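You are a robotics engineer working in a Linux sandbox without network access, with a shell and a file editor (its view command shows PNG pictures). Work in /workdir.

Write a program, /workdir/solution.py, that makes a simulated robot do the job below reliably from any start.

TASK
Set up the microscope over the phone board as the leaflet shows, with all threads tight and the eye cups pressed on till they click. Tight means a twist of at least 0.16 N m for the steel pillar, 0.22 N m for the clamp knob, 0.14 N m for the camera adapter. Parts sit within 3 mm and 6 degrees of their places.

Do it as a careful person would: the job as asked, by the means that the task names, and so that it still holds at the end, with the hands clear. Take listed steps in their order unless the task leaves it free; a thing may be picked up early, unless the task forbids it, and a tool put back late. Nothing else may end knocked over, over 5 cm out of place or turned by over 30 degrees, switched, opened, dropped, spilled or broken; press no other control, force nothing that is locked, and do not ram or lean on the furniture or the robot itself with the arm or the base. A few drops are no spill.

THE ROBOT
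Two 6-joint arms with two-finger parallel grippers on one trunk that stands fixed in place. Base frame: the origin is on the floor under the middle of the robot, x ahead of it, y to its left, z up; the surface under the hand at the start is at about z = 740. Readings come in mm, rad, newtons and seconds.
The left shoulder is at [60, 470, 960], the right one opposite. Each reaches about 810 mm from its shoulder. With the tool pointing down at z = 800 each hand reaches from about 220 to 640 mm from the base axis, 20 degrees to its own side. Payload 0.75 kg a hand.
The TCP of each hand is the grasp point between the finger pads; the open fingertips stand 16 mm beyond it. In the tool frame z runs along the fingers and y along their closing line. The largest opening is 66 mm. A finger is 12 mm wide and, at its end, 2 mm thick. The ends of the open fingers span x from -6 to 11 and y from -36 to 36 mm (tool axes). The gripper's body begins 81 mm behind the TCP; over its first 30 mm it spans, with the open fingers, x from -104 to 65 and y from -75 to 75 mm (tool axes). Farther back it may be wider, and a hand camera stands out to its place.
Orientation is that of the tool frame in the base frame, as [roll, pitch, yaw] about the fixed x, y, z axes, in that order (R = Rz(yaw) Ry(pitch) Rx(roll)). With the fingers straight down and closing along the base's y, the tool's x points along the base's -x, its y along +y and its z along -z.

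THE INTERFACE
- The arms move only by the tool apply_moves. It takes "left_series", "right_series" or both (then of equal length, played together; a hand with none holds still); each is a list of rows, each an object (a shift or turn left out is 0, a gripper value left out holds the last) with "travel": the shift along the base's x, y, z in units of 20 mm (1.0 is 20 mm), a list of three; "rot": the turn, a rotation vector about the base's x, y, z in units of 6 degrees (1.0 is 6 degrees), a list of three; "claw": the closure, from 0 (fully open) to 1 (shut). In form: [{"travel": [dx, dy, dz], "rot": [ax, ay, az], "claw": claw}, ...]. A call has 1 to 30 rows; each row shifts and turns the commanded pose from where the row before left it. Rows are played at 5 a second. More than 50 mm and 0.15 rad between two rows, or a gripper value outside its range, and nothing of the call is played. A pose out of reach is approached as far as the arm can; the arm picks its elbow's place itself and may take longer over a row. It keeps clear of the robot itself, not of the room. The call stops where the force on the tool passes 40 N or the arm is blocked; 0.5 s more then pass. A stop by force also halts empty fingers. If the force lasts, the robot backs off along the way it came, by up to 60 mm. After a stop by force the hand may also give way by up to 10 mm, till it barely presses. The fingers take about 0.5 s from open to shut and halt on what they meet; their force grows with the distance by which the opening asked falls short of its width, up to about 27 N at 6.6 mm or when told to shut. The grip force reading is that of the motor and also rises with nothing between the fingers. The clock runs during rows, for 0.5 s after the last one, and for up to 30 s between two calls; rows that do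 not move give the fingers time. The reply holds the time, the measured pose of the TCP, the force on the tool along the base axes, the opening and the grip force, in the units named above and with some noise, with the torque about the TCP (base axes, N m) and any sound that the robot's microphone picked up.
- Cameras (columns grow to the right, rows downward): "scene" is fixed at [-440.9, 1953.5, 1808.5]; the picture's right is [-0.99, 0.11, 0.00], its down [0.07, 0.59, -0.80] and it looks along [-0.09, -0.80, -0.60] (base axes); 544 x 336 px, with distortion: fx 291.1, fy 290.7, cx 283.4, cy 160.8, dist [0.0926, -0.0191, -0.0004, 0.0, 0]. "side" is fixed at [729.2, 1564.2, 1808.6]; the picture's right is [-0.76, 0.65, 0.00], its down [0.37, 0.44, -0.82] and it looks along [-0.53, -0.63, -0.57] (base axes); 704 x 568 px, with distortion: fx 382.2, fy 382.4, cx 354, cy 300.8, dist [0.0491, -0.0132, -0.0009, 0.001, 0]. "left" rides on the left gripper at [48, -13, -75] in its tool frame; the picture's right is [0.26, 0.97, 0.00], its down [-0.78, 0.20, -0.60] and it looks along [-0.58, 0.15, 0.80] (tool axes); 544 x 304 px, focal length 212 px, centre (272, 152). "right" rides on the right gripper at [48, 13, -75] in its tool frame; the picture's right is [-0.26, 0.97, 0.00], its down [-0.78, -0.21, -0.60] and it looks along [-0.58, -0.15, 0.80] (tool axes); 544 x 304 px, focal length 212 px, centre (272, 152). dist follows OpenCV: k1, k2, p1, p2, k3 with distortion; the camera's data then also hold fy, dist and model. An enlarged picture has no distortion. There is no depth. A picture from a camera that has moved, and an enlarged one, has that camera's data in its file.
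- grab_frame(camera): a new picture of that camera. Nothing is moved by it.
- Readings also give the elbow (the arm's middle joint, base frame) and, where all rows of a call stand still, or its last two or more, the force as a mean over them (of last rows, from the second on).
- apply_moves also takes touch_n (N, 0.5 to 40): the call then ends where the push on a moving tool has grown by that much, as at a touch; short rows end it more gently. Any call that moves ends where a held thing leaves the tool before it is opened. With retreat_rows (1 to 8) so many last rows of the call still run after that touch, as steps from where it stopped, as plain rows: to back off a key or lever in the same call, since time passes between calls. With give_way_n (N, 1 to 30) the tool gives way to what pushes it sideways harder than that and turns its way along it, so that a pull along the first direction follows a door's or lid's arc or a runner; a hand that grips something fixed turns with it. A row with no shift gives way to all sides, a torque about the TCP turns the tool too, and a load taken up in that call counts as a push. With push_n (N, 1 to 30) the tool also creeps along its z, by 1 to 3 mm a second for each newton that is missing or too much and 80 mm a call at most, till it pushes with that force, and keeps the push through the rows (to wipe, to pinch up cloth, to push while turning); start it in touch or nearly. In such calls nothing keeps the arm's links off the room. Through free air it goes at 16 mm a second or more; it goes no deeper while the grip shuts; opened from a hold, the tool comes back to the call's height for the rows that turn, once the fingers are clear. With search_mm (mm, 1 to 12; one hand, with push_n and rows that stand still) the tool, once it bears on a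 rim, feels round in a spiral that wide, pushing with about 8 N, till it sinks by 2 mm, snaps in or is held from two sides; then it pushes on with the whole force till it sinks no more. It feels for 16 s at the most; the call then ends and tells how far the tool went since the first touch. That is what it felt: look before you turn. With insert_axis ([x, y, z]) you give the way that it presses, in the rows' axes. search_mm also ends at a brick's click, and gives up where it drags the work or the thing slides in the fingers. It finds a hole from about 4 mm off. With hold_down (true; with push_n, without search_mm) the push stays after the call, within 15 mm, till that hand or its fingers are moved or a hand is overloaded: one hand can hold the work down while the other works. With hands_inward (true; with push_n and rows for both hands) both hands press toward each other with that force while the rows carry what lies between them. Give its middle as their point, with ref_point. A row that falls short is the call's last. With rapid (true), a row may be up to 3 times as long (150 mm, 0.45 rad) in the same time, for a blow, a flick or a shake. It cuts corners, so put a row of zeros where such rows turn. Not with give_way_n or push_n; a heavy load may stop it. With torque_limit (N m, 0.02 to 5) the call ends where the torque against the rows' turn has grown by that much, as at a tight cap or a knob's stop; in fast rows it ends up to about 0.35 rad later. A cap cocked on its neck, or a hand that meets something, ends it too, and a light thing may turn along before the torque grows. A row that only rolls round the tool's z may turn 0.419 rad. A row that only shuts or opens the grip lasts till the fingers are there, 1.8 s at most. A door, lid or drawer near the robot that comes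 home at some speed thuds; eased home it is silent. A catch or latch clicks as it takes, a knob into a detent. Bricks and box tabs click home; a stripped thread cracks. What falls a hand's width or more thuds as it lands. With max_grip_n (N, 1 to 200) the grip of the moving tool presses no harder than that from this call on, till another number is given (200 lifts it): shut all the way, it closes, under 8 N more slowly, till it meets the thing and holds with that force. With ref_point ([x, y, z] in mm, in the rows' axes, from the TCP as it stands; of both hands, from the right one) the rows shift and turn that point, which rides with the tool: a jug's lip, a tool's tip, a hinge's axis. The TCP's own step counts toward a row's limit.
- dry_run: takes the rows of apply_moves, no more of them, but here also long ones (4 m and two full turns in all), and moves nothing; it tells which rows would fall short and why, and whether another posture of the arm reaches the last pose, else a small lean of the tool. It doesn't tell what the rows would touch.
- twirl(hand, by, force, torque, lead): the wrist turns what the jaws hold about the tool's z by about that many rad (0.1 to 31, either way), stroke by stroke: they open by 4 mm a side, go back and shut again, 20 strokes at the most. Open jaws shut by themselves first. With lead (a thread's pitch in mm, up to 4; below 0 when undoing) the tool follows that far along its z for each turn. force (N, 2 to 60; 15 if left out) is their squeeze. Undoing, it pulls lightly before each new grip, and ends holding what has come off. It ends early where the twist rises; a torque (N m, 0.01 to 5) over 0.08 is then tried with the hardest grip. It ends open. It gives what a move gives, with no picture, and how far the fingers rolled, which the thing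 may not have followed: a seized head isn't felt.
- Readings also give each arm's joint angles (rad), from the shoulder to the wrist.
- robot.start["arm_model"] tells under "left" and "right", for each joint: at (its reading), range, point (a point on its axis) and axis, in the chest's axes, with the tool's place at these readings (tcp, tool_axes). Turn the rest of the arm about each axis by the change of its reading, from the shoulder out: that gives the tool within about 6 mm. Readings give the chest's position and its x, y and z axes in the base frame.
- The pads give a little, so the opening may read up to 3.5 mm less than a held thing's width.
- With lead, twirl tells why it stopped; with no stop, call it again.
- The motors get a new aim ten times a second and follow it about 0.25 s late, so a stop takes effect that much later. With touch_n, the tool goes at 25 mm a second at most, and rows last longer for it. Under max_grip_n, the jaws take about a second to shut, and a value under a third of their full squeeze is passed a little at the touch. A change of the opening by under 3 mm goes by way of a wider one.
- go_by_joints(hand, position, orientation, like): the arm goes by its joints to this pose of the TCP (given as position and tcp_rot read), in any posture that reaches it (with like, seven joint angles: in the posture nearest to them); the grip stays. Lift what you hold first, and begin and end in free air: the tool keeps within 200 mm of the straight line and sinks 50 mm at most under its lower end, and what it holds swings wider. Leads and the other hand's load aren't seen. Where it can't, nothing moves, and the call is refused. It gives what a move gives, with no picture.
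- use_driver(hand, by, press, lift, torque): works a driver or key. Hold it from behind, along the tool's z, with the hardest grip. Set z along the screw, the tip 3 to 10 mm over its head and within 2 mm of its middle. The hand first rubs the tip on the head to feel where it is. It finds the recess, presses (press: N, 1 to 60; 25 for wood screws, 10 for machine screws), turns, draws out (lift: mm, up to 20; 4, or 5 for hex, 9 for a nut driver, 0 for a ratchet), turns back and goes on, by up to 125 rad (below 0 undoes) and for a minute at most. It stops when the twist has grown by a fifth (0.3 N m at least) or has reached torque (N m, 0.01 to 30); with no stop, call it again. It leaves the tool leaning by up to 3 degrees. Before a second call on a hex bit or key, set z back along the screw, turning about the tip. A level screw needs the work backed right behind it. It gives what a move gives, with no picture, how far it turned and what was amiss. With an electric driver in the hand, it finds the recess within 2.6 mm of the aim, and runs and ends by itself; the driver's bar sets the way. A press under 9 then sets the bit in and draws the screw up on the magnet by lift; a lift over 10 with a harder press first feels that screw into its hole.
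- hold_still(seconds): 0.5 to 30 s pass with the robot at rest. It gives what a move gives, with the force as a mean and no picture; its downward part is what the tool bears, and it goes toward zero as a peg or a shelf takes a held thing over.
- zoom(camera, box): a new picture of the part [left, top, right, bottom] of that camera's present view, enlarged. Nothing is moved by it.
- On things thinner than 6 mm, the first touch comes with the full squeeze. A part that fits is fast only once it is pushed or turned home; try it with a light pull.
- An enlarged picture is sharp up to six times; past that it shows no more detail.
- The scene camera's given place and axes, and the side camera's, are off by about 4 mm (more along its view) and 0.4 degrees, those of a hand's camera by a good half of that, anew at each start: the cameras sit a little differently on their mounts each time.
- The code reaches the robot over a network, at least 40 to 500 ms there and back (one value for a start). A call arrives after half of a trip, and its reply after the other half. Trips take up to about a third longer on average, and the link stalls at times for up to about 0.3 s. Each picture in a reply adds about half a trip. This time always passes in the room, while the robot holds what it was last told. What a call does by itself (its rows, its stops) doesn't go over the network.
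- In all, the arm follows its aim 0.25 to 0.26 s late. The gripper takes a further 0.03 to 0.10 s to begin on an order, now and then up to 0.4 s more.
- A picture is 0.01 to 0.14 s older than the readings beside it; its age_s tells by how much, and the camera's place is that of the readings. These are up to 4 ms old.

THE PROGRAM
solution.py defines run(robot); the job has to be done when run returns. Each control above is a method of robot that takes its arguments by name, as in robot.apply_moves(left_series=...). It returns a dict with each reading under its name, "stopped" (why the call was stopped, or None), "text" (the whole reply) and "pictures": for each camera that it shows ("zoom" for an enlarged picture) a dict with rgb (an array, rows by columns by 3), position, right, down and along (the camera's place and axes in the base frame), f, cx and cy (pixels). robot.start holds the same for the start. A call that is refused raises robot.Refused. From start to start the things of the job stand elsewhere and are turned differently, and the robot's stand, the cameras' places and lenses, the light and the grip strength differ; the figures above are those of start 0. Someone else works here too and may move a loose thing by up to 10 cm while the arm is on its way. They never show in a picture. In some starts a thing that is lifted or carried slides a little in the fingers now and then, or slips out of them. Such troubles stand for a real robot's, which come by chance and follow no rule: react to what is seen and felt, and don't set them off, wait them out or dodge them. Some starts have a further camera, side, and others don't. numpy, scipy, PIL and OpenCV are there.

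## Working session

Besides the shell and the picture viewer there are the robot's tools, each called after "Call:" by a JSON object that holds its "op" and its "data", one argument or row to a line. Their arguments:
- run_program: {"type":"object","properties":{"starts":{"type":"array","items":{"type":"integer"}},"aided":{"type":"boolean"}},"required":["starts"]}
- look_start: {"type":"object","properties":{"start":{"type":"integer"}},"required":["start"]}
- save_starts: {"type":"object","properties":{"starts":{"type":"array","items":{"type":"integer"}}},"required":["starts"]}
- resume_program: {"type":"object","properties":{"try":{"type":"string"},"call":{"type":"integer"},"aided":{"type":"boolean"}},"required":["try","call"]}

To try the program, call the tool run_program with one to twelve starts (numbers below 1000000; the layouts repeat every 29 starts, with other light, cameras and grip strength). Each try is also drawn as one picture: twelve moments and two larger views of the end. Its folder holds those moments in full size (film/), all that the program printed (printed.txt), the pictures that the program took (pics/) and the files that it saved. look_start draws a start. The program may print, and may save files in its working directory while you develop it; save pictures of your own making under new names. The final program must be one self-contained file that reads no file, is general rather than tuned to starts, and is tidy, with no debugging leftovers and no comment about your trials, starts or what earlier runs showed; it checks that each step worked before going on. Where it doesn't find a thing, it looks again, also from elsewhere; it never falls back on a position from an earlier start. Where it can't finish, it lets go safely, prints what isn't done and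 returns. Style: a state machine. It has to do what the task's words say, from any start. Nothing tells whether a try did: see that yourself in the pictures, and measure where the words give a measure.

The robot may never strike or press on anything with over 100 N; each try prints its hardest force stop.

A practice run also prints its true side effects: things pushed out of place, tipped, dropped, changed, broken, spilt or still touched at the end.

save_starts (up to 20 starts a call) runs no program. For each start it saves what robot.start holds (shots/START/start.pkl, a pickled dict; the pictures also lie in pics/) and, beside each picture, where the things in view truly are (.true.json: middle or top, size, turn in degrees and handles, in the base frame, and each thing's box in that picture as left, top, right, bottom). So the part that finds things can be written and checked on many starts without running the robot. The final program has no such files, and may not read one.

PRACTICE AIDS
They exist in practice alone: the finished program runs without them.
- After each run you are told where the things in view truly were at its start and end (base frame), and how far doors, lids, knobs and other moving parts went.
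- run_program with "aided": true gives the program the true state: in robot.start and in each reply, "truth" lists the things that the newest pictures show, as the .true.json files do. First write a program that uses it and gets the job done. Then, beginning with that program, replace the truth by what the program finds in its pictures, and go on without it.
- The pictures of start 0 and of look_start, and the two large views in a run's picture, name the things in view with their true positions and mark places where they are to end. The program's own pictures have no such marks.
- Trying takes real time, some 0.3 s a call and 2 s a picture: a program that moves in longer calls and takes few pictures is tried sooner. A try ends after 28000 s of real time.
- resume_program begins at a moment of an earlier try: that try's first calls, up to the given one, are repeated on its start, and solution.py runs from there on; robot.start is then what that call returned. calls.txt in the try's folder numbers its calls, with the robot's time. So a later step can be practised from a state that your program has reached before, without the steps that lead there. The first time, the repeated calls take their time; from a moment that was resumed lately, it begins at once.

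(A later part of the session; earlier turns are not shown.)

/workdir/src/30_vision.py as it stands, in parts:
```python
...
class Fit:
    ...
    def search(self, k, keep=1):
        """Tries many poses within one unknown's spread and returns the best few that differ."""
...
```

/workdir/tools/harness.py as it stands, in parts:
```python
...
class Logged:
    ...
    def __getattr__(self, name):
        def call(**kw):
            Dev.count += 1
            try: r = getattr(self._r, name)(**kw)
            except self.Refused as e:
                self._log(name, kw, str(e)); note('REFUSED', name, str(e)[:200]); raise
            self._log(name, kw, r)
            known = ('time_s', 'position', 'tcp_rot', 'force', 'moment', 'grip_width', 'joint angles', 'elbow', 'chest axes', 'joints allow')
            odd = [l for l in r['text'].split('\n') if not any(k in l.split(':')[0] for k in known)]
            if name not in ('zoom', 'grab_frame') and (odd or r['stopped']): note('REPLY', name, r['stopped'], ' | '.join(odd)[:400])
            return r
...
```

Call:
{"op": "run_program", "data": {
  "starts": [14,16,9,13],
  "aided": true
}}

```text
start 14: the program ran to its end; ended at 189 s after 80 calls; force stops 0; side effects: none; picture: runs/028_start14/film.png
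truly, at the start (base frame, mm): stage mat middle [277.0, -97.0, 745.0], turned -30.0 degrees; phone board middle [280.0, 175.0, 754.0], turned -121.0 degrees; red collar middle [374.0, 92.0, 752.0], turned 10.0 degrees; focus arm middle [524.0, 232.0, 760.0], turned 0.0 degrees; brass washer middle [576.0, 116.0, 742.0], turned -130.0 degrees; microscope head middle [551.0, -623.0, 804.0], turned 51.0 degrees; eyepiece middle [526.0, -381.0, 765.0], turned 36.0 degrees; eyepiece middle [397.0, -438.0, 765.0], turned -95.0 degrees; blue camera middle [301.0, -387.0, 767.0], turned 144.0 degrees; spot lamp middle [256.0, -514.0, 748.0], turned 127.0 degrees; spot lamp middle [404.0, -326.0, 748.0], turned -150.0 degrees; steel pillar middle [521.0, -12.0, 826.0], turned -163.0 degrees; clamp knob middle [497.0, 100.0, 751.0], turned -24.0 degrees; eye cup middle [293.0, -286.0, 748.0], turned 36.0 degrees; eye cup middle [592.0, -503.0, 748.0], turned 72.0 degrees; camera adapter middle [476.0, -321.0, 757.0], turned 12.0 degrees
truly, at the end (base frame, mm): stage mat middle [277.0, -97.0, 745.0], turned -30.0 degrees; phone board middle [280.0, 175.0, 754.0], turned -121.0 degrees; red collar middle [374.0, 92.0, 752.0], turned 10.0 degrees; focus arm middle [524.0, 232.0, 760.0], turned 0.0 degrees; brass washer middle [576.0, 116.0, 742.0], turned -130.0 degrees; microscope head middle [551.0, -623.0, 804.0], turned 51.0 degrees; eyepiece middle [526.0, -381.0, 765.0], turned 36.0 degrees; eyepiece middle [397.0, -438.0, 765.0], turned -95.0 degrees; blue camera middle [301.0, -387.0, 767.0], turned 144.0 degrees; spot lamp middle [256.0, -514.0, 748.0], turned 127.0 degrees; spot lamp middle [404.0, -326.0, 748.0], turned -150.0 degrees; steel pillar middle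 [521.0, -12.0, 826.0], turned -163.0 degrees; clamp knob middle [497.0, 100.0, 751.0], turned -24.0 degrees; eye cup middle [293.0, -286.0, 748.0], turned 36.0 degrees; eye cup middle [592.0, -503.0, 748.0], turned 72.0 degrees; camera adapter middle [476.0, -321.0, 757.0], turned 12.0 degrees
ep = min(ways, key=lambda way: way[0])
                                ~~~^^^^^^^^^^^^^^^^^^^^^^^^^^^^^^
ValueError: min() iterable argument is empty

start 16: the program ran to its end; ended at 512 s after 288 calls; force stops 0; side effects: none; picture: runs/028_start16/film.png
truly, at the start (base frame, mm): stage mat middle [269.0, 44.0, 745.0], turned -13.0 degrees; phone board middle [276.0, 255.0, 754.0], turned -121.0 degrees; red collar middle [684.0, 226.0, 752.0], turned -157.0 degrees; focus arm middle [427.0, 251.0, 760.0], turned -50.0 degrees; brass washer middle [274.0, -30.0, 742.0], turned -99.0 degrees; microscope head middle [535.0, -228.0, 804.0], turned -90.0 degrees; eyepiece middle [614.0, -245.0, 765.0], turned 134.0 degrees; eyepiece middle [267.0, -126.0, 765.0], turned 109.0 degrees; blue camera middle [420.0, -521.0, 767.0], turned -105.0 degrees; spot lamp middle [372.0, -311.0, 748.0], turned 44.0 degrees; spot lamp middle [540.0, -441.0, 751.0], turned -41.0 degrees; steel pillar middle [288.0, 139.0, 826.0], turned -50.0 degrees; clamp knob middle [361.0, 73.0, 751.0], turned 2.0 degrees; eye cup middle [619.0, -329.0, 748.0], turned 49.0 degrees; eye cup middle [409.0, -217.0, 748.0], turned 169.0 degrees; camera adapter middle [307.0, -213.0, 757.0], turned -129.0 degrees
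truly, at the end (base frame, mm): stage mat middle [269.0, 44.0, 745.0], turned -13.0 degrees; phone board middle [276.0, 255.0, 754.0], turned -121.0 degrees; red collar middle [542.0, -66.0, 866.0], turned 154.0 degrees; focus arm middle [427.0, 251.0, 760.0], turned -50.0 degrees; brass washer middle [274.0, -30.0, 742.0], turned -99.0 degrees; microscope head middle [535.0, -228.0, 804.0], turned -90.0 degrees; eyepiece middle [614.0, -245.0, 765.0], turned 134.0 degrees; eyepiece middle [267.0, -126.0, 765.0], turned 109.0 degrees; blue camera middle [420.0, -521.0, 767.0], turned -105.0 degrees; spot lamp middle [372.0, -311.0, 748.0], turned 44.0 degrees; spot lamp middle [540.0, -441.0, 751.0], turned -41.0 degrees; steel pillar middle [542.0, -66.0, 845.0], turned -21.0 degrees; clamp knob middle [361.0, 73.0, 751.0], turned 2.0 degrees; eye cup middle [619.0, -329.0, 748.0], turned 49.0 degrees; eye cup middle [409.0, -217.0, 748.0], turned 169.0 degrees; camera adapter middle [307.0, -213.0, 757.0], turned -129.0 degrees
aise Trouble(f"no way was found to bring the {self.step.name} to its place")
<run_path>.Trouble: no way was found to bring the focus arm to its place

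start 9: the program ran to its end; ended at 758 s after 425 calls; force stops 1, the hardest at 40 N; side effects: ms knob is still touched; picture: runs/028_start9/film.png
truly, at the start (base frame, mm): stage mat middle [433.0, 326.0, 745.0], turned 103.0 degrees; phone board middle [293.0, 270.0, 754.0], turned -72.0 degrees; red collar middle [425.0, 175.0, 752.0], turned -176.0 degrees; focus arm middle [329.0, 74.0, 760.0], turned 161.0 degrees; brass washer middle [216.0, 25.0, 742.0], turned -156.0 degrees; microscope head middle [438.0, -308.0, 804.0], turned -5.0 degrees; eyepiece middle [247.0, -284.0, 765.0], turned -82.0 degrees; eyepiece middle [343.0, -411.0, 765.0], turned -22.0 degrees; blue camera middle [338.0, -263.0, 767.0], turned -22.0 degrees; spot lamp middle [709.0, -436.0, 748.0], turned 52.0 degrees; spot lamp middle [618.0, -514.0, 748.0], turned 91.0 degrees; steel pillar middle [626.0, 179.0, 826.0], turned 104.0 degrees; clamp knob middle [493.0, 181.0, 751.0], turned -163.0 degrees; eye cup middle [282.0, -177.0, 748.0], turned 107.0 degrees; eye cup middle [358.0, -505.0, 748.0], turned -89.0 degrees; camera adapter middle [407.0, -432.0, 757.0], turned 68.0 degrees
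truly, at the end (base frame, mm): stage mat middle [433.0, 326.0, 745.0], turned 103.0 degrees; phone board middle [293.0, 270.0, 754.0], turned -72.0 degrees; red collar middle [543.0, -117.0, 866.0], turned 138.0 degrees; focus arm middle [490.0, -115.0, 898.0], turned -92.0 degrees; brass washer middle [542.0, -116.0, 921.0], turned 51.0 degrees; microscope head middle [438.0, -308.0, 804.0], turned -5.0 degrees; eyepiece middle [247.0, -284.0, 765.0], turned -82.0 degrees; eyepiece middle [343.0, -411.0, 765.0], turned -22.0 degrees; blue camera middle [338.0, -263.0, 767.0], turned -22.0 degrees; spot lamp middle [709.0, -436.0, 748.0], turned 52.0 degrees; spot lamp middle [620.0, -513.0, 748.0], turned 92.0 degrees; steel pillar middle [543.0, -117.0, 845.0], turned -62.0 degrees; clamp knob middle [543.0, -116.0, 943.0], turned 2.0 degrees; eye cup middle [282.0, -177.0, 748.0], turned 107.0 degrees; eye cup middle [358.0, -505.0, 748.0], turned -89.0 degrees; microscope base middle [468.0, -116.0, 757.0], turned -90.0 degrees
row 1 (right hand): the force on the tool passed its limit at 40 N (the readings are from after the stop); the commanded pose is now the measured one

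start 13: the program ran to its end; ended at 694 s after 406 calls; force stops 0; side effects: ms collar is still touched; picture: runs/028_start13/film.png
truly, at the start (base frame, mm): stage mat middle [352.0, 154.0, 745.0], turned 82.0 degrees; phone board middle [375.0, 278.0, 754.0], turned -101.0 degrees; red collar middle [673.0, -97.0, 752.0], turned 99.0 degrees; focus arm middle [556.0, 264.0, 760.0], turned 122.0 degrees; brass washer middle [292.0, 324.0, 742.0], turned -131.0 degrees; microscope head middle [619.0, -254.0, 804.0], turned -23.0 degrees; eyepiece middle [289.0, -12.0, 765.0], turned -113.0 degrees; eyepiece middle [434.0, -328.0, 765.0], turned -163.0 degrees; blue camera middle [463.0, -419.0, 767.0], turned -148.0 degrees; spot lamp middle [351.0, -398.0, 748.0], turned -63.0 degrees; spot lamp middle [504.0, -497.0, 748.0], turned 43.0 degrees; steel pillar middle [428.0, 134.0, 826.0], turned 103.0 degrees; clamp knob middle [445.0, 382.0, 751.0], turned 57.0 degrees; eye cup middle [355.0, -201.0, 748.0], turned -65.0 degrees; eye cup middle [425.0, -224.0, 748.0], turned 154.0 degrees; camera adapter middle [500.0, -350.0, 757.0], turned 64.0 degrees
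truly, at the end (base frame, mm): stage mat middle [352.0, 154.0, 745.0], turned 82.0 degrees; phone board middle [375.0, 278.0, 754.0], turned -101.0 degrees; red collar middle [594.0, -71.0, 930.0], turned 154.0 degrees; focus arm middle [556.0, 264.0, 760.0], turned 122.0 degrees; brass washer middle [292.0, 324.0, 742.0], turned -131.0 degrees; microscope head middle [492.0, -227.0, 804.0], turned -30.0 degrees; eyepiece middle [289.0, -12.0, 765.0], turned -113.0 degrees; eyepiece middle [434.0, -328.0, 765.0], turned -163.0 degrees; blue camera middle [463.0, -419.0, 767.0], turned -148.0 degrees; spot lamp middle [351.0, -398.0, 748.0], turned -63.0 degrees; steel pillar middle [590.0, -71.0, 845.0], turned 131.0 degrees; clamp knob middle [445.0, 382.0, 751.0], turned 57.0 degrees; eye cup middle [355.0, -201.0, 748.0], turned -65.0 degrees; eye cup middle [425.0, -224.0, 748.0], turned 154.0 degrees; camera adapter middle [500.0, -350.0, 757.0], turned 64.0 degrees; microscope base middle [516.0, -68.0, 757.0], turned -92.0 degrees
  File "solution.py", line 1966, in enter
    raise Trouble(f"the {leg.thing.name} does not go in")
<run_path>.Trouble: the red collar does not go in
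```

```bash
cd /workdir; head -24 /tmp/top.txt; pkill -f 'top -bn1'; for s in 14; do grep -v -E "learn|fingers|scan|confirm" runs/028_start$s/notes.txt | cut -c1-200 | head -30; done
```

```text
00:22:04
  PID USER      PR  NI    VIRT    RES    SHR S  %CPU  %MEM     TIME+ COMMAND
    1 root      10 -10   67088  14816  10148 S   5.0   0.4   0:46.31 process_a+
  439 root      20   0   23088  17536   5648 S   5.0   0.4   1:35.37 python3.13
    2 root      20   0       0      0      0 S   0.0   0.0   0:00.00 kthreadd
    3 root      20   0       0      0      0 S   0.0   0.0   0:00.00 pool_work+
    4 root       0 -20       0      0      0 I   0.0   0.0   0:00.00 kworker/R+
00:23:04
  PID USER      PR  NI    VIRT    RES    SHR S  %CPU  %MEM     TIME+ COMMAND
    1 root      10 -10   71472  18236  10148 S   0.0   0.4   0:46.70 process_a+
    2 root      20   0       0      0      0 S   0.0   0.0   0:00.00 kthreadd
    3 root      20   0       0      0      0 S   0.0   0.0   0:00.00 pool_work+
    4 root       0 -20       0      0      0 I   0.0   0.0   0:00.00 kworker/R+
    5 root       0 -20       0      0      0 I   0.0   0.0   0:00.00 kworker/R+
00:24:04
  PID USER      PR  NI    VIRT    RES    SHR S  %CPU  %MEM     TIME+ COMMAND
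 6333 agent     20   0  511664 134356  55004 S  59.4   3.3   0:07.58 python3.13
 6349 agent     20   0  505900 128732  55276 R   4.9   3.2   0:07.38 python3.13
    1 root      10 -10   71656  18468  10148 S   0.0   0.5   0:47.07 process_a+
    2 root      20   0       0      0      0 S   0.0   0.0   0:00.00 kthreadd
    3 root      20   0       0      0      0 S   0.0   0.0   0:00.00 pool_work+
00:25:04
  PID USER      PR  NI    VIRT    RES    SHR S  %CPU  %MEM     TIME+ COMMAND
 6341 agent     20   0  826940 449848  55300 R  95.7  11.0   0:33.89 python3.13
[0 0s cpu0] STATE find_base None
[6 11s cpu1] STATE calibrate None
[23 56s cpu3] right [-0.52 -0.22  0.57  3.9  -1.02  3.02] [ 0.56 -0.45  3.43 -2.31 -1.69 -0.33] [-0.11 -0.15  0.23] [ 465.13 -157.76] 0.77
[44 114s cpu6] left [ 0.74  0.33 -0.15 -0.04  3.4  -2.53] [0.37 1.17 1.59 0.82 1.28 2.32] [-0.01 -0.02  0.13] [ 465.91 -160.47] 0.56
[44 114s cpu6] STATE survey None
[80 188s cpu9] found leaflet [ 622.3  -223.15  740.52] 154995.44 0.86
[80 188s cpu12] found focus arm [516.32 290.81 740.5 ] 6877.36 0.90
[80 188s cpu13] found microscope head [ 543.43 -611.9   740.95] 4116.84 0.73
[80 188s cpu28] found stage mat [274.8  -95.17 739.8 ] 6853.71 0.87
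[80 188s cpu29] found lamp holder [ 518.64 -476.01  739.99] 5336.93 0.82
[80 188s cpu29] found blue camera [ 299.56 -383.97  740.44] 4272.91 0.91
[80 188s cpu29] found eye cup [ 290.85 -283.29  740.01] 2242.95 0.86
[80 188s cpu30] found clamp knob [490.72 105.94 740.02] 2061.02 0.95
[80 188s cpu30] found spot lamp [ 426.29 -354.39  743.66] 1833.13 0.80
[80 188s cpu32] found spot lamp [ 224.75 -541.1   744.15] 1202.60 0.77
[80 188s cpu32] found eyepiece [ 525.39 -376.88  739.8 ] 1170.67 0.77
[80 188s cpu32] found eye cup [ 592.8  -498.04  738.91] 1167.48 0.85
[80 188s cpu32] found eyepiece [ 396.71 -435.13  739.66] 1085.51 0.71
[80 188s cpu32] found brass washer [571.36 123.31 739.94] 1103.16 0.92
[80 188s cpu33] found red collar [368.12  95.27 739.91] 742.92 0.91
[80 188s cpu42] blocks [(array([-200., -945.,    0.]), array([1200., -742., 1600.])), (array([ 190., -730.,  740.]), array([ 196., -526.,  785.])), (array([238., 140., 740.]), array([310., 212., 785.]
[80 188s cpu42] STATE clear None
[80 188s cpu42] STATE plan None
[80 188s cpu42] Traceback (most recent call last):   File "solution.py", line 2409, in run     try: main(Logged(robot))          ~~~~^^^^^^^^^^^^^^^   File "solution.py", line 2439, in main     job.ad
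```

```bash
cd /workdir; grep -v -E "learn|fingers|scan|confirm|found" runs/028_start16/notes.txt | cut -c1-220 | head -170
```

```text
[0 0s cpu0] STATE find_base None
[1 1s cpu0] REPLY go_by_joints None head pan, tilt: [-0.099, 0.976]
[2 2s cpu0] REPLY go_by_joints None head pan, tilt: [-0.099, 0.976]
[3 5s cpu0] REPLY apply_moves None head pan, tilt: [-0.099, 0.976]
[4 6s cpu0] REPLY go_by_joints None head pan, tilt: [-0.099, 0.976]
[5 9s cpu0] REPLY apply_moves None head pan, tilt: [-0.099, 0.976]
[6 9s cpu1] STATE calibrate None
[7 17s cpu1] REPLY apply_moves None head pan, tilt: [-0.099, 0.976]
[8 19s cpu1] REPLY apply_moves None head pan, tilt: [-0.099, 0.976]
[11 24s cpu1] REPLY apply_moves None head pan, tilt: [-0.099, 0.976]
[14 32s cpu2] REPLY apply_moves None head pan, tilt: [-0.099, 0.976]
[15 39s cpu2] REPLY apply_moves None head pan, tilt: [-0.099, 0.976]
[16 40s cpu2] REPLY apply_moves None head pan, tilt: [-0.099, 0.976]
[18 43s cpu2] REPLY apply_moves None head pan, tilt: [-0.099, 0.976]
[20 50s cpu3] REPLY apply_moves None head pan, tilt: [-0.099, 0.976]
[21 54s cpu3] REPLY apply_moves None head pan, tilt: [-0.099, 0.976]
[23 57s cpu3] REPLY apply_moves None head pan, tilt: [-0.099, 0.976]
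[24 57s cpu3] right [-0.4  -0.11  0.31  0.68 -2.79  2.91] [ 0.33 -0.41  2.89  2.    2.34  0.61] [0.16 0.06 0.15] [477.19 -67.05] -0.01
[25 64s cpu3] REPLY apply_moves None head pan, tilt: [-0.099, 0.976]
[26 66s cpu3] REPLY apply_moves None head pan, tilt: [-0.099, 0.976]
[27 67s cpu3] REPLY go_by_joints None head pan, tilt: [-0.099, 0.976]
[28 70s cpu3] REPLY apply_moves None head pan, tilt: [-0.099, 0.976]
[31 78s cpu4] REPLY apply_moves None head pan, tilt: [-0.099, 0.976]
[32 79s cpu4] REPLY apply_moves None head pan, tilt: [-0.099, 0.976]
[35 82s cpu4] REPLY apply_moves None head pan, tilt: [-0.099, 0.976]
[37 89s cpu5] REPLY apply_moves None head pan, tilt: [-0.099, 0.976]
[38 95s cpu5] REPLY apply_moves None head pan, tilt: [-0.099, 0.976]
[40 98s cpu5] REPLY apply_moves None head pan, tilt: [-0.099, 0.976]
[42 101s cpu5] REPLY apply_moves None head pan, tilt: [-0.099, 0.976]
[44 108s cpu6] REPLY apply_moves None head pan, tilt: [-0.099, 0.976]
[45 110s cpu6] REPLY apply_moves None head pan, tilt: [-0.099, 0.976]
[46 110s cpu6] left [-0.73  0.31 -0.56  3.25 -0.77  0.72] [-0.31 -1.39 -0.41  0.39 -2.36 -0.14] [-0.12 -0.17 -0.27] [475.6  -63.63] 0.26
[46 110s cpu6] STATE survey None
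[47 114s cpu6] REPLY apply_moves None head pan, tilt: [-0.099, 0.976]
[50 118s cpu6] REPLY apply_moves None head pan, tilt: [-0.099, 0.976]
[53 121s cpu6] REPLY apply_moves None head pan, tilt: [-0.099, 0.976]
[56 125s cpu6] REPLY apply_moves None head pan, tilt: [-0.099, 0.976]
[59 129s cpu6] REPLY apply_moves None head pan, tilt: [-0.099, 0.976]
[62 136s cpu7] REPLY apply_moves None head pan, tilt: [-0.099, 0.976]
[63 137s cpu7] REPLY go_by_joints None head pan, tilt: [-0.099, 0.976]
[64 139s cpu7] REPLY apply_moves None head pan, tilt: [-0.099, 0.976]
[67 142s cpu7] REPLY apply_moves None head pan, tilt: [-0.099, 0.976]
[70 149s cpu7] REPLY apply_moves None head pan, tilt: [-0.099, 0.976]
[71 150s cpu7] REPLY apply_moves None head pan, tilt: [-0.099, 0.976]
[74 156s cpu7] REPLY apply_moves None head pan, tilt: [-0.099, 0.976]
[76 156s cpu31] blocks [(array([-200., -831.,    0.]), array([1200., -628., 1600.])), (array([526., 458., 740.]), array([676., 518., 785.]))]
[76 156s cpu31] STATE clear None
[76 156s cpu31] STATE plan None
[76 156s cpu31] plan steel pillar right tilt 33 hold 0 total 3.09 pick 0.07 put 2.79 stop 0 [550.6  -63.29 758.  ]
[76 156s cpu31] STATE take steel pillar
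[77 184s cpu31] REPLY apply_moves None head pan, tilt: [-0.099, 0.976]
[78 184s cpu32] f041 table steel pillar 0.78 [ 2.28  0.08  0.17 -0.09  0.12  0.  ]
[79 185s cpu32] REPLY apply_moves None head pan, tilt: [-0.099, 0.976]
[80 187s cpu32] REPLY apply_moves None head pan, tilt: [-0.099, 0.976]
[81 188s cpu32] REPLY apply_moves None head pan, tilt: [-0.099, 0.976]
[82 188s cpu32] REPLY apply_moves None head pan, tilt: [-0.099, 0.976]
[83 189s cpu32] REPLY apply_moves None head pan, tilt: [-0.099, 0.976]
[84 191s cpu32] REPLY apply_moves None head pan, tilt: [-0.099, 0.976]
[85 192s cpu32] REPLY apply_moves None head pan, tilt: [-0.099, 0.976]
[85 192s cpu32] close 27.30 28 33.40
[86 193s cpu32] REPLY apply_moves None head pan, tilt: [-0.099, 0.976]
[86 193s cpu32] lifted lag [ 0.13  1.6  -1.34 -1.85 11.48  1.27] [ 0.3  1.3 -7.2]
[87 193s cpu32] f042 hand steel pillar 0.87 [-1.33 -0.31  1.09 -0.02 -0.11  0.  ] open 27.30
[87 193s cpu32] STATE hover steel pillar
[87 193s cpu32] sights [62.07 94.76 93.66]
[88 198s cpu32] REPLY apply_moves None head pan, tilt: [-0.099, 0.976]
[89 198s cpu32] f043 hand steel pillar 0.87 [-0.03  0.08 -0.41 -0.01 -0.17 -0.  ] open 27.40
[89 198s cpu32] f044 stand base 0.83 of 52 arm [-0.02  1.37  0.53  0.14  0.03 -0.11] play [ 0.    0.06  0.03  0.02 -0.    0.  ]
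[89 198s cpu32] STATE put steel pillar
[90 199s cpu32] REPLY apply_moves None head pan, tilt: [-0.099, 0.976]
[91 200s cpu32] REPLY apply_moves None head pan, tilt: [-0.099, 0.976]
[92 201s cpu32] REPLY apply_moves None head pan, tilt: [-0.099, 0.976]
[93 203s cpu32] REPLY apply_moves None head pan, tilt: [-0.099, 0.976]
[93 203s cpu32] peck 0 [0. 0.] [ 0.03 -0.26 17.78] [ 0.36 -1.05 11.46] [-4.5 -3.  -3. ] 27.40
[94 204s cpu32] REPLY apply_moves None head pan, tilt: [-0.099, 0.976]
[95 205s cpu32] REPLY apply_moves None head pan, tilt: [-0.099, 0.976]
[96 206s cpu32] REPLY apply_moves None head pan, tilt: [-0.099, 0.976]
[97 206s cpu32] REPLY apply_moves None head pan, tilt: [-0.099, 0.976]
[98 207s cpu32] REPLY apply_moves None head pan, tilt: [-0.099, 0.976]
[99 209s cpu32] REPLY apply_moves None head pan, tilt: [-0.099, 0.976]
[99 209s cpu32] peck 1 [-0.41  0.37] [-2.29 -1.12 17.88] [-1.46 -1.35 14.99] [-2.8 -2.2  1.5] 27.40
[100 210s cpu32] REPLY apply_moves None head pan, tilt: [-0.099, 0.976]
[101 210s cpu32] f045 hand steel pillar 0.84 [-0.5  -0.03  0.   -0.04  0.32  0.  ] open 27.40
[101 210s cpu32] f046 stand base 0.85 of 73 arm [ 0.45  0.44  0.78  0.1   0.01 -0.02] play [ 0.03  0.01  0.05  0.04 -0.    0.  ]
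[102 211s cpu32] REPLY apply_moves None head pan, tilt: [-0.099, 0.976]
[103 212s cpu32] REPLY apply_moves None head pan, tilt: [-0.099, 0.976]
[104 213s cpu32] REPLY apply_moves None head pan, tilt: [-0.099, 0.976]
[105 214s cpu32] REPLY apply_moves None head pan, tilt: [-0.099, 0.976]
[106 216s cpu32] REPLY apply_moves None head pan, tilt: [-0.099, 0.976]
[106 216s cpu32] peck 2 [ 0.07 -0.77] [-0.24 -0.56 17.4 ] [-0.43 -0.33  8.65] [ 2.5  1.7 -2.9] 27.40
[106 216s cpu32] STATE screw steel pillar
[106 216s cpu32] sweep -110.00 5.00
[107 218s cpu32] REPLY apply_moves None head pan, tilt: [-0.099, 0.976]
[107 218s cpu32]   piece 27 at -28 twist 0.06 rise 0.00 [ 0.23 -0.77 -2.51] 27.40
[108 220s cpu32] REPLY apply_moves None head pan, tilt: [-0.099, 0.976]
[108 220s cpu32]   piece 55 at -55 twist 0.05 rise 0.00 [ 0.42 -1.08 -2.46] 27.40
[109 222s cpu32] REPLY apply_moves None head pan, tilt: [-0.099, 0.976]
[109 222s cpu32]   piece 82 at -83 twist 0.09 rise 0.00 [ 0.15 -1.49 -2.19] 27.40
[110 224s cpu32] REPLY apply_moves None head pan, tilt: [-0.099, 0.976]
[110 224s cpu32]   piece 110 at -110 twist 0.09 rise 0.00 [ 0.32 -1.55 -1.92] 27.40
[111 225s cpu32] REPLY apply_moves None head pan, tilt: [-0.099, 0.976]
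[112 230s cpu32] REPLY apply_moves None head pan, tilt: [-0.099, 0.976]
[113 230s cpu33] f047 stand steel pillar 0.87 of 128 arm [ 0.09 -0.19  1.07  0.08 -0.11  0.06] play [-0.01 -0.03  0.03 -0.01  0.   -0.  ]
[113 230s cpu33] height 5.84 5.87 [([543.0, -65.0, 850.0], -130.0, 0, [764.0, 937.0])]
[114 231s cpu33] REPLY apply_moves None head pan, tilt: [-0.099, 0.976]
[115 232s cpu33] REPLY apply_moves None head pan, tilt: [-0.099, 0.976]
[116 233s cpu33] REPLY apply_moves None head pan, tilt: [-0.099, 0.976]
[117 234s cpu33] REPLY apply_moves None head pan, tilt: [-0.099, 0.976]
[118 234s cpu33] REPLY apply_moves None head pan, tilt: [-0.099, 0.976]
[119 236s cpu33] REPLY apply_moves None head pan, tilt: [-0.099, 0.976]
[120 237s cpu33] REPLY apply_moves None head pan, tilt: [-0.099, 0.976]
[120 237s cpu33] close 27.40 28 32.60
[121 239s cpu33] REPLY apply_moves None head pan, tilt: [-0.099, 0.976]
[121 239s cpu33]   piece 138 at -24 twist 0.09 rise 0.00 [ 0.33 -0.53 -0.62] 27.40
[122 241s cpu33] REPLY apply_moves None head pan, tilt: [-0.099, 0.976]
[122 241s cpu33]   piece 167 at -52 twist 0.03 rise 0.00 [ 0.66 -0.65 -0.62] 27.40
[123 243s cpu33] REPLY apply_moves None head pan, tilt: [-0.099, 0.976]
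[123 243s cpu33]   piece 196 at -81 twist 0.10 rise 0.00 [ 0.55 -1.07 -0.59] 27.40
[124 245s cpu33] REPLY apply_moves None head pan, tilt: [-0.099, 0.976]
[124 245s cpu33]   piece 225 at -110 twist 0.13 rise 0.00 [ 0.89 -1.42 -0.24] 27.40
[125 246s cpu33] REPLY apply_moves None head pan, tilt: [-0.099, 0.976]
[126 251s cpu33] REPLY apply_moves None head pan, tilt: [-0.099, 0.976]
[127 251s cpu33] f048 stand steel pillar 0.87 of 129 arm [ 0.33 -0.07  1.    0.07 -0.12  0.04] play [-0.   -0.03  0.13 -0.01  0.   -0.  ]
[127 251s cpu33] height 5.36 5.49 [([543.0, -65.0, 850.0], 115.0, 0, [763.0, 936.0])]
[128 252s cpu33] REPLY apply_moves None head pan, tilt: [-0.099, 0.976]
[129 254s cpu33] REPLY apply_moves None head pan, tilt: [-0.099, 0.976]
[130 255s cpu33] REPLY apply_moves None head pan, tilt: [-0.099, 0.976]
[130 255s cpu33] close 27.30 28 33.30
[131 257s cpu33] REPLY apply_moves None head pan, tilt: [-0.099, 0.976]
[131 257s cpu33]   piece 254 at -24 twist 0.07 rise -0.00 [ 0.14 -0.63 -0.54] 27.30
[132 259s cpu33] REPLY apply_moves None head pan, tilt: [-0.099, 0.976]
[132 259s cpu33]   piece 282 at -52 twist 0.09 rise 0.02 [ 0.48 -0.84 -0.76] 27.30
[133 261s cpu33] REPLY apply_moves None head pan, tilt: [-0.099, 0.976]
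[133 261s cpu33]   piece 311 at -81 twist 0.13 rise 0.04 [ 0.18 -1.21 -0.61] 27.30
[134 263s cpu33] REPLY apply_moves None head pan, tilt: [-0.099, 0.976]
[134 263s cpu33]   piece 340 at -110 twist 0.12 rise 0.03 [ 0.87 -1.26 -0.26] 27.30
[135 264s cpu33] REPLY apply_moves None head pan, tilt: [-0.099, 0.976]
[136 269s cpu33] REPLY apply_moves None head pan, tilt: [-0.099, 0.976]
[137 269s cpu33] f049 stand steel pillar 0.89 of 128 arm [ 0.22  0.18  1.16  0.09 -0.13  0.06] play [-0.01 -0.03  0.2  -0.01 -0.   -0.  ]
[137 269s cpu33] height 4.88 5.08 [([543.0, -65.0, 849.0], 0.0, 0, [763.0, 936.0])]
[138 270s cpu33] REPLY apply_moves None head pan, tilt: [-0.099, 0.976]
[139 272s cpu33] REPLY apply_moves None head pan, tilt: [-0.099, 0.976]
[140 273s cpu33] REPLY apply_moves None head pan, tilt: [-0.099, 0.976]
[140 273s cpu33] close 27.30 28 33.30
[141 275s cpu33] REPLY apply_moves None head pan, tilt: [-0.099, 0.976]
[141 275s cpu33]   piece 369 at -24 twist 0.11 rise 0.04 [ 0.17 -0.5  -0.33] 27.30
[142 277s cpu33] REPLY apply_moves None head pan, tilt: [-0.099, 0.976]
[142 277s cpu33]   piece 397 at -53 twist 0.09 rise 0.02 [ 0.65 -0.75 -0.46] 27.30
[143 279s cpu33] REPLY apply_moves None head pan, tilt: [-0.099, 0.976]
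[143 279s cpu33]   piece 426 at -81 twist 0.13 rise 0.02 [ 0.77 -1.39 -0.25] 27.30
[144 281s cpu33] REPLY apply_moves None head pan, tilt: [-0.099, 0.976]
[144 281s cpu33]   piece 455 at -110 twist 0.11 rise 0.00 [ 1.19 -1.41  0.05] 27.30
[145 282s cpu33] REPLY apply_moves None head pan, tilt: [-0.099, 0.976]
[146 287s cpu33] REPLY apply_moves None head pan, tilt: [-0.099, 0.976]
[147 287s cpu33] f050 stand steel pillar 0.89 of 128 arm [ 0.32 -0.01  1.1   0.08 -0.13 -0.01] play [-0.01 -0.02  0.14 -0.02  0.   -0.  ]
[147 287s cpu33] height 4.40 4.54 [([543.0, -65.0, 849.0], -116.0, 0, [762.0, 935.0])]
[148 288s cpu33] REPLY apply_moves None head pan, tilt: [-0.099, 0.976]
[149 289s cpu33] REPLY apply_moves None head pan, tilt: [-0.099, 0.976]
[150 290s cpu33] REPLY apply_moves None head pan, tilt: [-0.099, 0.976]
[151 291s cpu33] REPLY apply_moves None head pan, tilt: [-0.099, 0.976]
[151 291s cpu33] close 27.40 28 33.30
[152 293s cpu33] REPLY apply_moves None head pan, tilt: [-0.099, 0.976]
[152 293s cpu33]   piece 484 at -24 twist 0.09 rise 0.00 [ 0.72 -0.59 -0.13] 27.40
[153 295s cpu33] REPLY apply_moves None head pan, tilt: [-0.099, 0.976]
[153 295s cpu33]   piece 513 at -52 twist 0.05 rise -0.03 [ 1.09 -0.91 -0.17] 27.40
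[154 297s cpu33] REPLY apply_moves None head pan, tilt: [-0.099, 0.976]
[154 297s cpu33]   piece 541 at -81 twist 0.08 rise -0.02 [ 1.16 -1.69 -0.15] 27.40
[155 299s cpu33] REPLY apply_moves None head pan, tilt: [-0.099, 0.976]
[155 299s cpu33]   piece 570 at -110 twist 0.08 rise -0.03 [ 1.43 -1.66 -0.03] 27.40
[156 300s cpu33] REPLY apply_moves None head pan, tilt: [-0.099, 0.976]
```

```bash
cd /workdir; sed -i "s/'joints allow')/'joints allow', 'head pan')/" tools/harness.py; cat > tools/n.py <<'E'
"""n.py RUN [from [to]] [-k regex to keep] [-x regex to drop]"""
import sys,re,glob
a=sys.argv[1:]; keep=drop=None
if '-k' in a: i=a.index('-k'); keep=a[i+1]; del a[i:i+2]
if '-x' in a: i=a.index('-x'); drop=a[i+1]; del a[i:i+2]
lo=int(a[1]) if len(a)>1 else 0; hi=int(a[2]) if len(a)>2 else 10**9
for l in open('/workdir/runs/%s/notes.txt'%a[0].replace('_','_start')):
    m=re.match(r'\[(\d+) (\d+)s cpu(\d+)\] (.*)',l)
    if not m or not lo<=int(m[1])<=hi: continue
    t=m[4]
    if re.search(r'None head pan, tilt: \S+ \S+$|^f\d+ (learn|fingers|confirm)|^scan',t): continue
    if keep and not re.search(keep,t): continue
    if drop and re.search(drop,t): continue
    t=re.sub(r' +',' ',t).replace('[ ','[').replace(' ]',']')
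    print(m[1],t[-420:] if 'Traceback' in t else t[:230])
E
python3 tools/n.py 028_16 200 -x 'height|close'; python3 tools/n.py 028_16 0 80 -k 'found'
```

```text
200  piece 972 at -53 twist 0.07 rise -0.01 [0.83 -0.82 -0.34] 27.60
201  piece 1001 at -81 twist 0.11 rise 0.00 [1.12 -1.33 -0.27] 27.60
202  piece 1030 at -110 twist 0.11 rise 0.02 [1.12 -1.43 -0.18] 27.60
205 f055 stand steel pillar 0.85 of 128 arm [0.06 0.16 1.08 0.09 -0.12 -0.04] play [-0.02 -0.02 0.03 -0.02 0. -0.]
211  piece 1058 at -24 twist -0.05 rise -0.14 [0.3 -0.44 -0.38] 27.40
212  piece 1087 at -53 twist 0.04 rise -0.03 [0.98 -0.97 -0.32] 27.30
213  piece 1116 at -81 twist 0.11 rise 0.00 [0.8 -1.43 -0.4] 27.40
214  piece 1144 at -110 twist 0.11 rise 0.00 [1.11 -1.87 -0.5] 27.40
217 f056 stand steel pillar 0.86 of 129 arm [0.1 -0.01 1.08 0.08 -0.12 -0.02] play [-0.01 -0.02 0.03 -0.02 -0. -0.]
222  piece 1173 at -24 twist 0.10 rise 0.01 [0.8 -0.19 -0.2] 27.60
223  piece 1201 at -53 twist 0.06 rise -0.01 [1.25 -0.94 -0.29] 27.70
224  piece 1230 at -81 twist 0.11 rise -0.00 [1.07 -1.57 -0.03] 27.70
225  piece 1259 at -110 twist 0.13 rise 0.02 [1.57 -1.77 0.05] 27.60
228 f057 stand steel pillar 0.88 of 128 arm [0.38 0.44 1.05 0.09 -0.14 -0.04] play [-0.01 -0.03 0.12 -0.02 -0. -0.]
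232  piece 1287 at -24 twist 0.12 rise 0.03 [0.55 -0.6 -0.23] 27.50
233  piece 1316 at -53 twist 0.07 rise 0.00 [1.06 -0.99 -0.5] 27.50
234  piece 1345 at -81 twist 0.11 rise 0.00 [1.15 -1.86 -0.48] 27.50
235  piece 1374 at -110 twist 0.10 rise -0.01 [1.39 -2.11 -0.43] 27.50
238 f058 stand steel pillar 0.88 of 128 arm [-0.07 0.22 1.28 0.1 -0.13 -0.04] play [-0.03 -0.03 0.1 -0.02 -0. -0.]
242  piece 1402 at -24 twist 0.08 rise -0.01 [0.5 -0.44 -0.19] 27.10
243  piece 1431 at -53 twist 0.25 rise 0.18 [1.87 0.11 -0.58] 27.10
244  piece 1441 at -62 twist 0.33 rise 0.25 [1.45 -0.85 -0.41] 27.10
245  piece 1450 at -72 twist 0.39 rise 0.28 [0.82 -1.15 -0.49] 27.10
245 STATE release steel pillar
247 STATE check steel pillar
248 f059 stand steel pillar 0.78 of 118 arm [-0.31 -1.12 0.17 -0.07 0.03 -0.13] play [-0.31 -0.3 1.17 -0.11 0.26 -0.]
248 TRUTH [([542.0, -66.0, 845.0], -21.0, 0, [758.0, 931.0])] [([427.0, 251.0, 760.0], -50.0, 0, [740.0, 780.0])] [([535.0, -228.0, 804.0], -90.0, 0, [740.0, 868.0])]
250 f060 find stand 0.92 [-0.48 -0.21 0.61 -0.11 0.16 0.02]
250 STATE plan steel pillar
250 plan red collar left tilt 55 hold 7 total 5.82 pick 2.19 put 2.71 stop 0 [550.12 -64.36 853.3]
250 STATE take red collar
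254 f061 table red collar 0.96 [-0.5 0.3 0.34 -0.02 0.01 0.]
263 lifted lag [-0.16 -4.72 5.96 0.5 -1.68 5.84] [6.3 -4.9 -4.7]
264 f062 hand red collar 0.91 [-0.43 0.07 0.25 0.02 -0.06 -0.] open 33.80
264 STATE hover red collar
264 sights [0. 34.81 35.34]
266 f063 hand red collar 0.88 [-0.02 0.03 -0.01 0.02 -0.12 -0.] open 33.80
266 f064 stand steel pillar 0.84 of 55 arm [0.22 0.57 1.14 -0.01 -0.03 0.04] play [0.01 0.04 0.07 -0.03 0.01 0.]
267 STATE put red collar
273 peck 0 [0. 0.] [-0.32 -0.95 62.06] [1.43 -0.56 62.37] [0.7 -1.7 6.4] 33.80
279 peck 1 [-0.41 0.37] [-0.95 0.55 65.25] [0.09 -0.4 59.7] [-0.4 1.6 2.] 33.80
279 STATE sink red collar
280 sink 59.70 [0.57 -0.27 45.83] [0.7 -1.7 0.7] 33.50
281 sink 45.83 [0.57 -0.35 33.03] [-0.5 0.6 1.8] 33.50
282 sink 33.03 [0.75 0.04 20.27] [-2.6 2. 2.8] 33.50
283 sink 20.27 [0.1 -0.17 5.93] [-1.8 3.4 1.2] 33.50
284 sink 5.93 [0.59 -0.11 1.38] [-0.6 0.8 2.8] 33.50
285 sink 1.38 [-0.04 -0.03 -0.28] [-2.5 4.3 1.2] 33.50
285 STATE release red collar
287 STATE check red collar
288 f065 stand red collar 0.88 of 72 arm [-0.53 -0.22 0.07 -0.07 0.04 -0.03] play [0.06 0.34 0.44 0.03 -0. 0.]
288 TRUTH [([542.0, -66.0, 866.0], 154.0, 0, [853.0, 878.0])] [([427.0, 251.0, 760.0], -50.0, 0, [740.0, 780.0])] [([535.0, -228.0, 804.0], -90.0, 0, [740.0, 868.0])]
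288 STATE plan red collar
288 in run try: main(Logged(robot)) ~~~~^^^^^^^^^^^^^^^ File "solution.py", line 2439, in main job.advance() ~~~~~~~~~~~^^ File "solution.py", line 2134, in advance self.state = getattr(self, self.state)() ~~~~~~~~~~~~~~~~~~~~~~~~~^^ File "solution.py", line 2278, in plan raise Trouble(f"no way was found to bring the {self.step.name} to its place") <run_path>.Trouble: no way was found to bring the focus arm to its place 
76 found leaflet [672.3 -49.21 741.3] 136739.59 0.93
76 found microscope head [556.17 -225.1 741.02] 7391.23 0.72
76 found focus arm [473.28 286.57 739.85] 3723.80 0.86
76 found steel pillar [294.64 141.09 739.83] 2167.98 0.83
76 found stage mat [275.92 45.71 739.46] 7844.51 0.84
76 found lamp holder [518.27 -411.23 740.25] 4981.86 0.74
76 found blue camera [428.91 -521.57 740.26] 2845.47 0.92
76 found eye cup [418.26 -216.01 740.05] 2154.92 0.84
76 found red collar [690.46 229.06 739.68] 1928.59 0.93
76 found eye cup [627.7 -327.22 740.51] 1336.30 0.87
76 found brass washer [281.14 -28.68 740.25] 1386.32 0.92
76 found eyepiece [274.96 -125.96 740.38] 1256.95 0.83
76 found spot lamp [349.51 -284.29 745.93] 1100.35 0.74
76 found spot lamp [572.41 -408.76 743.01] 981.24 0.76
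76 found phone board [281.84 256.81 751.94] 880.57 0.85
76 found eyepiece [622.03 -242.41 740.26] 866.94 0.75
76 found clamp knob [367.89 74.65 740.04] 790.11 0.90
76 found camera adapter [315.54 -213.5 740.22] 482.22 0.86
```

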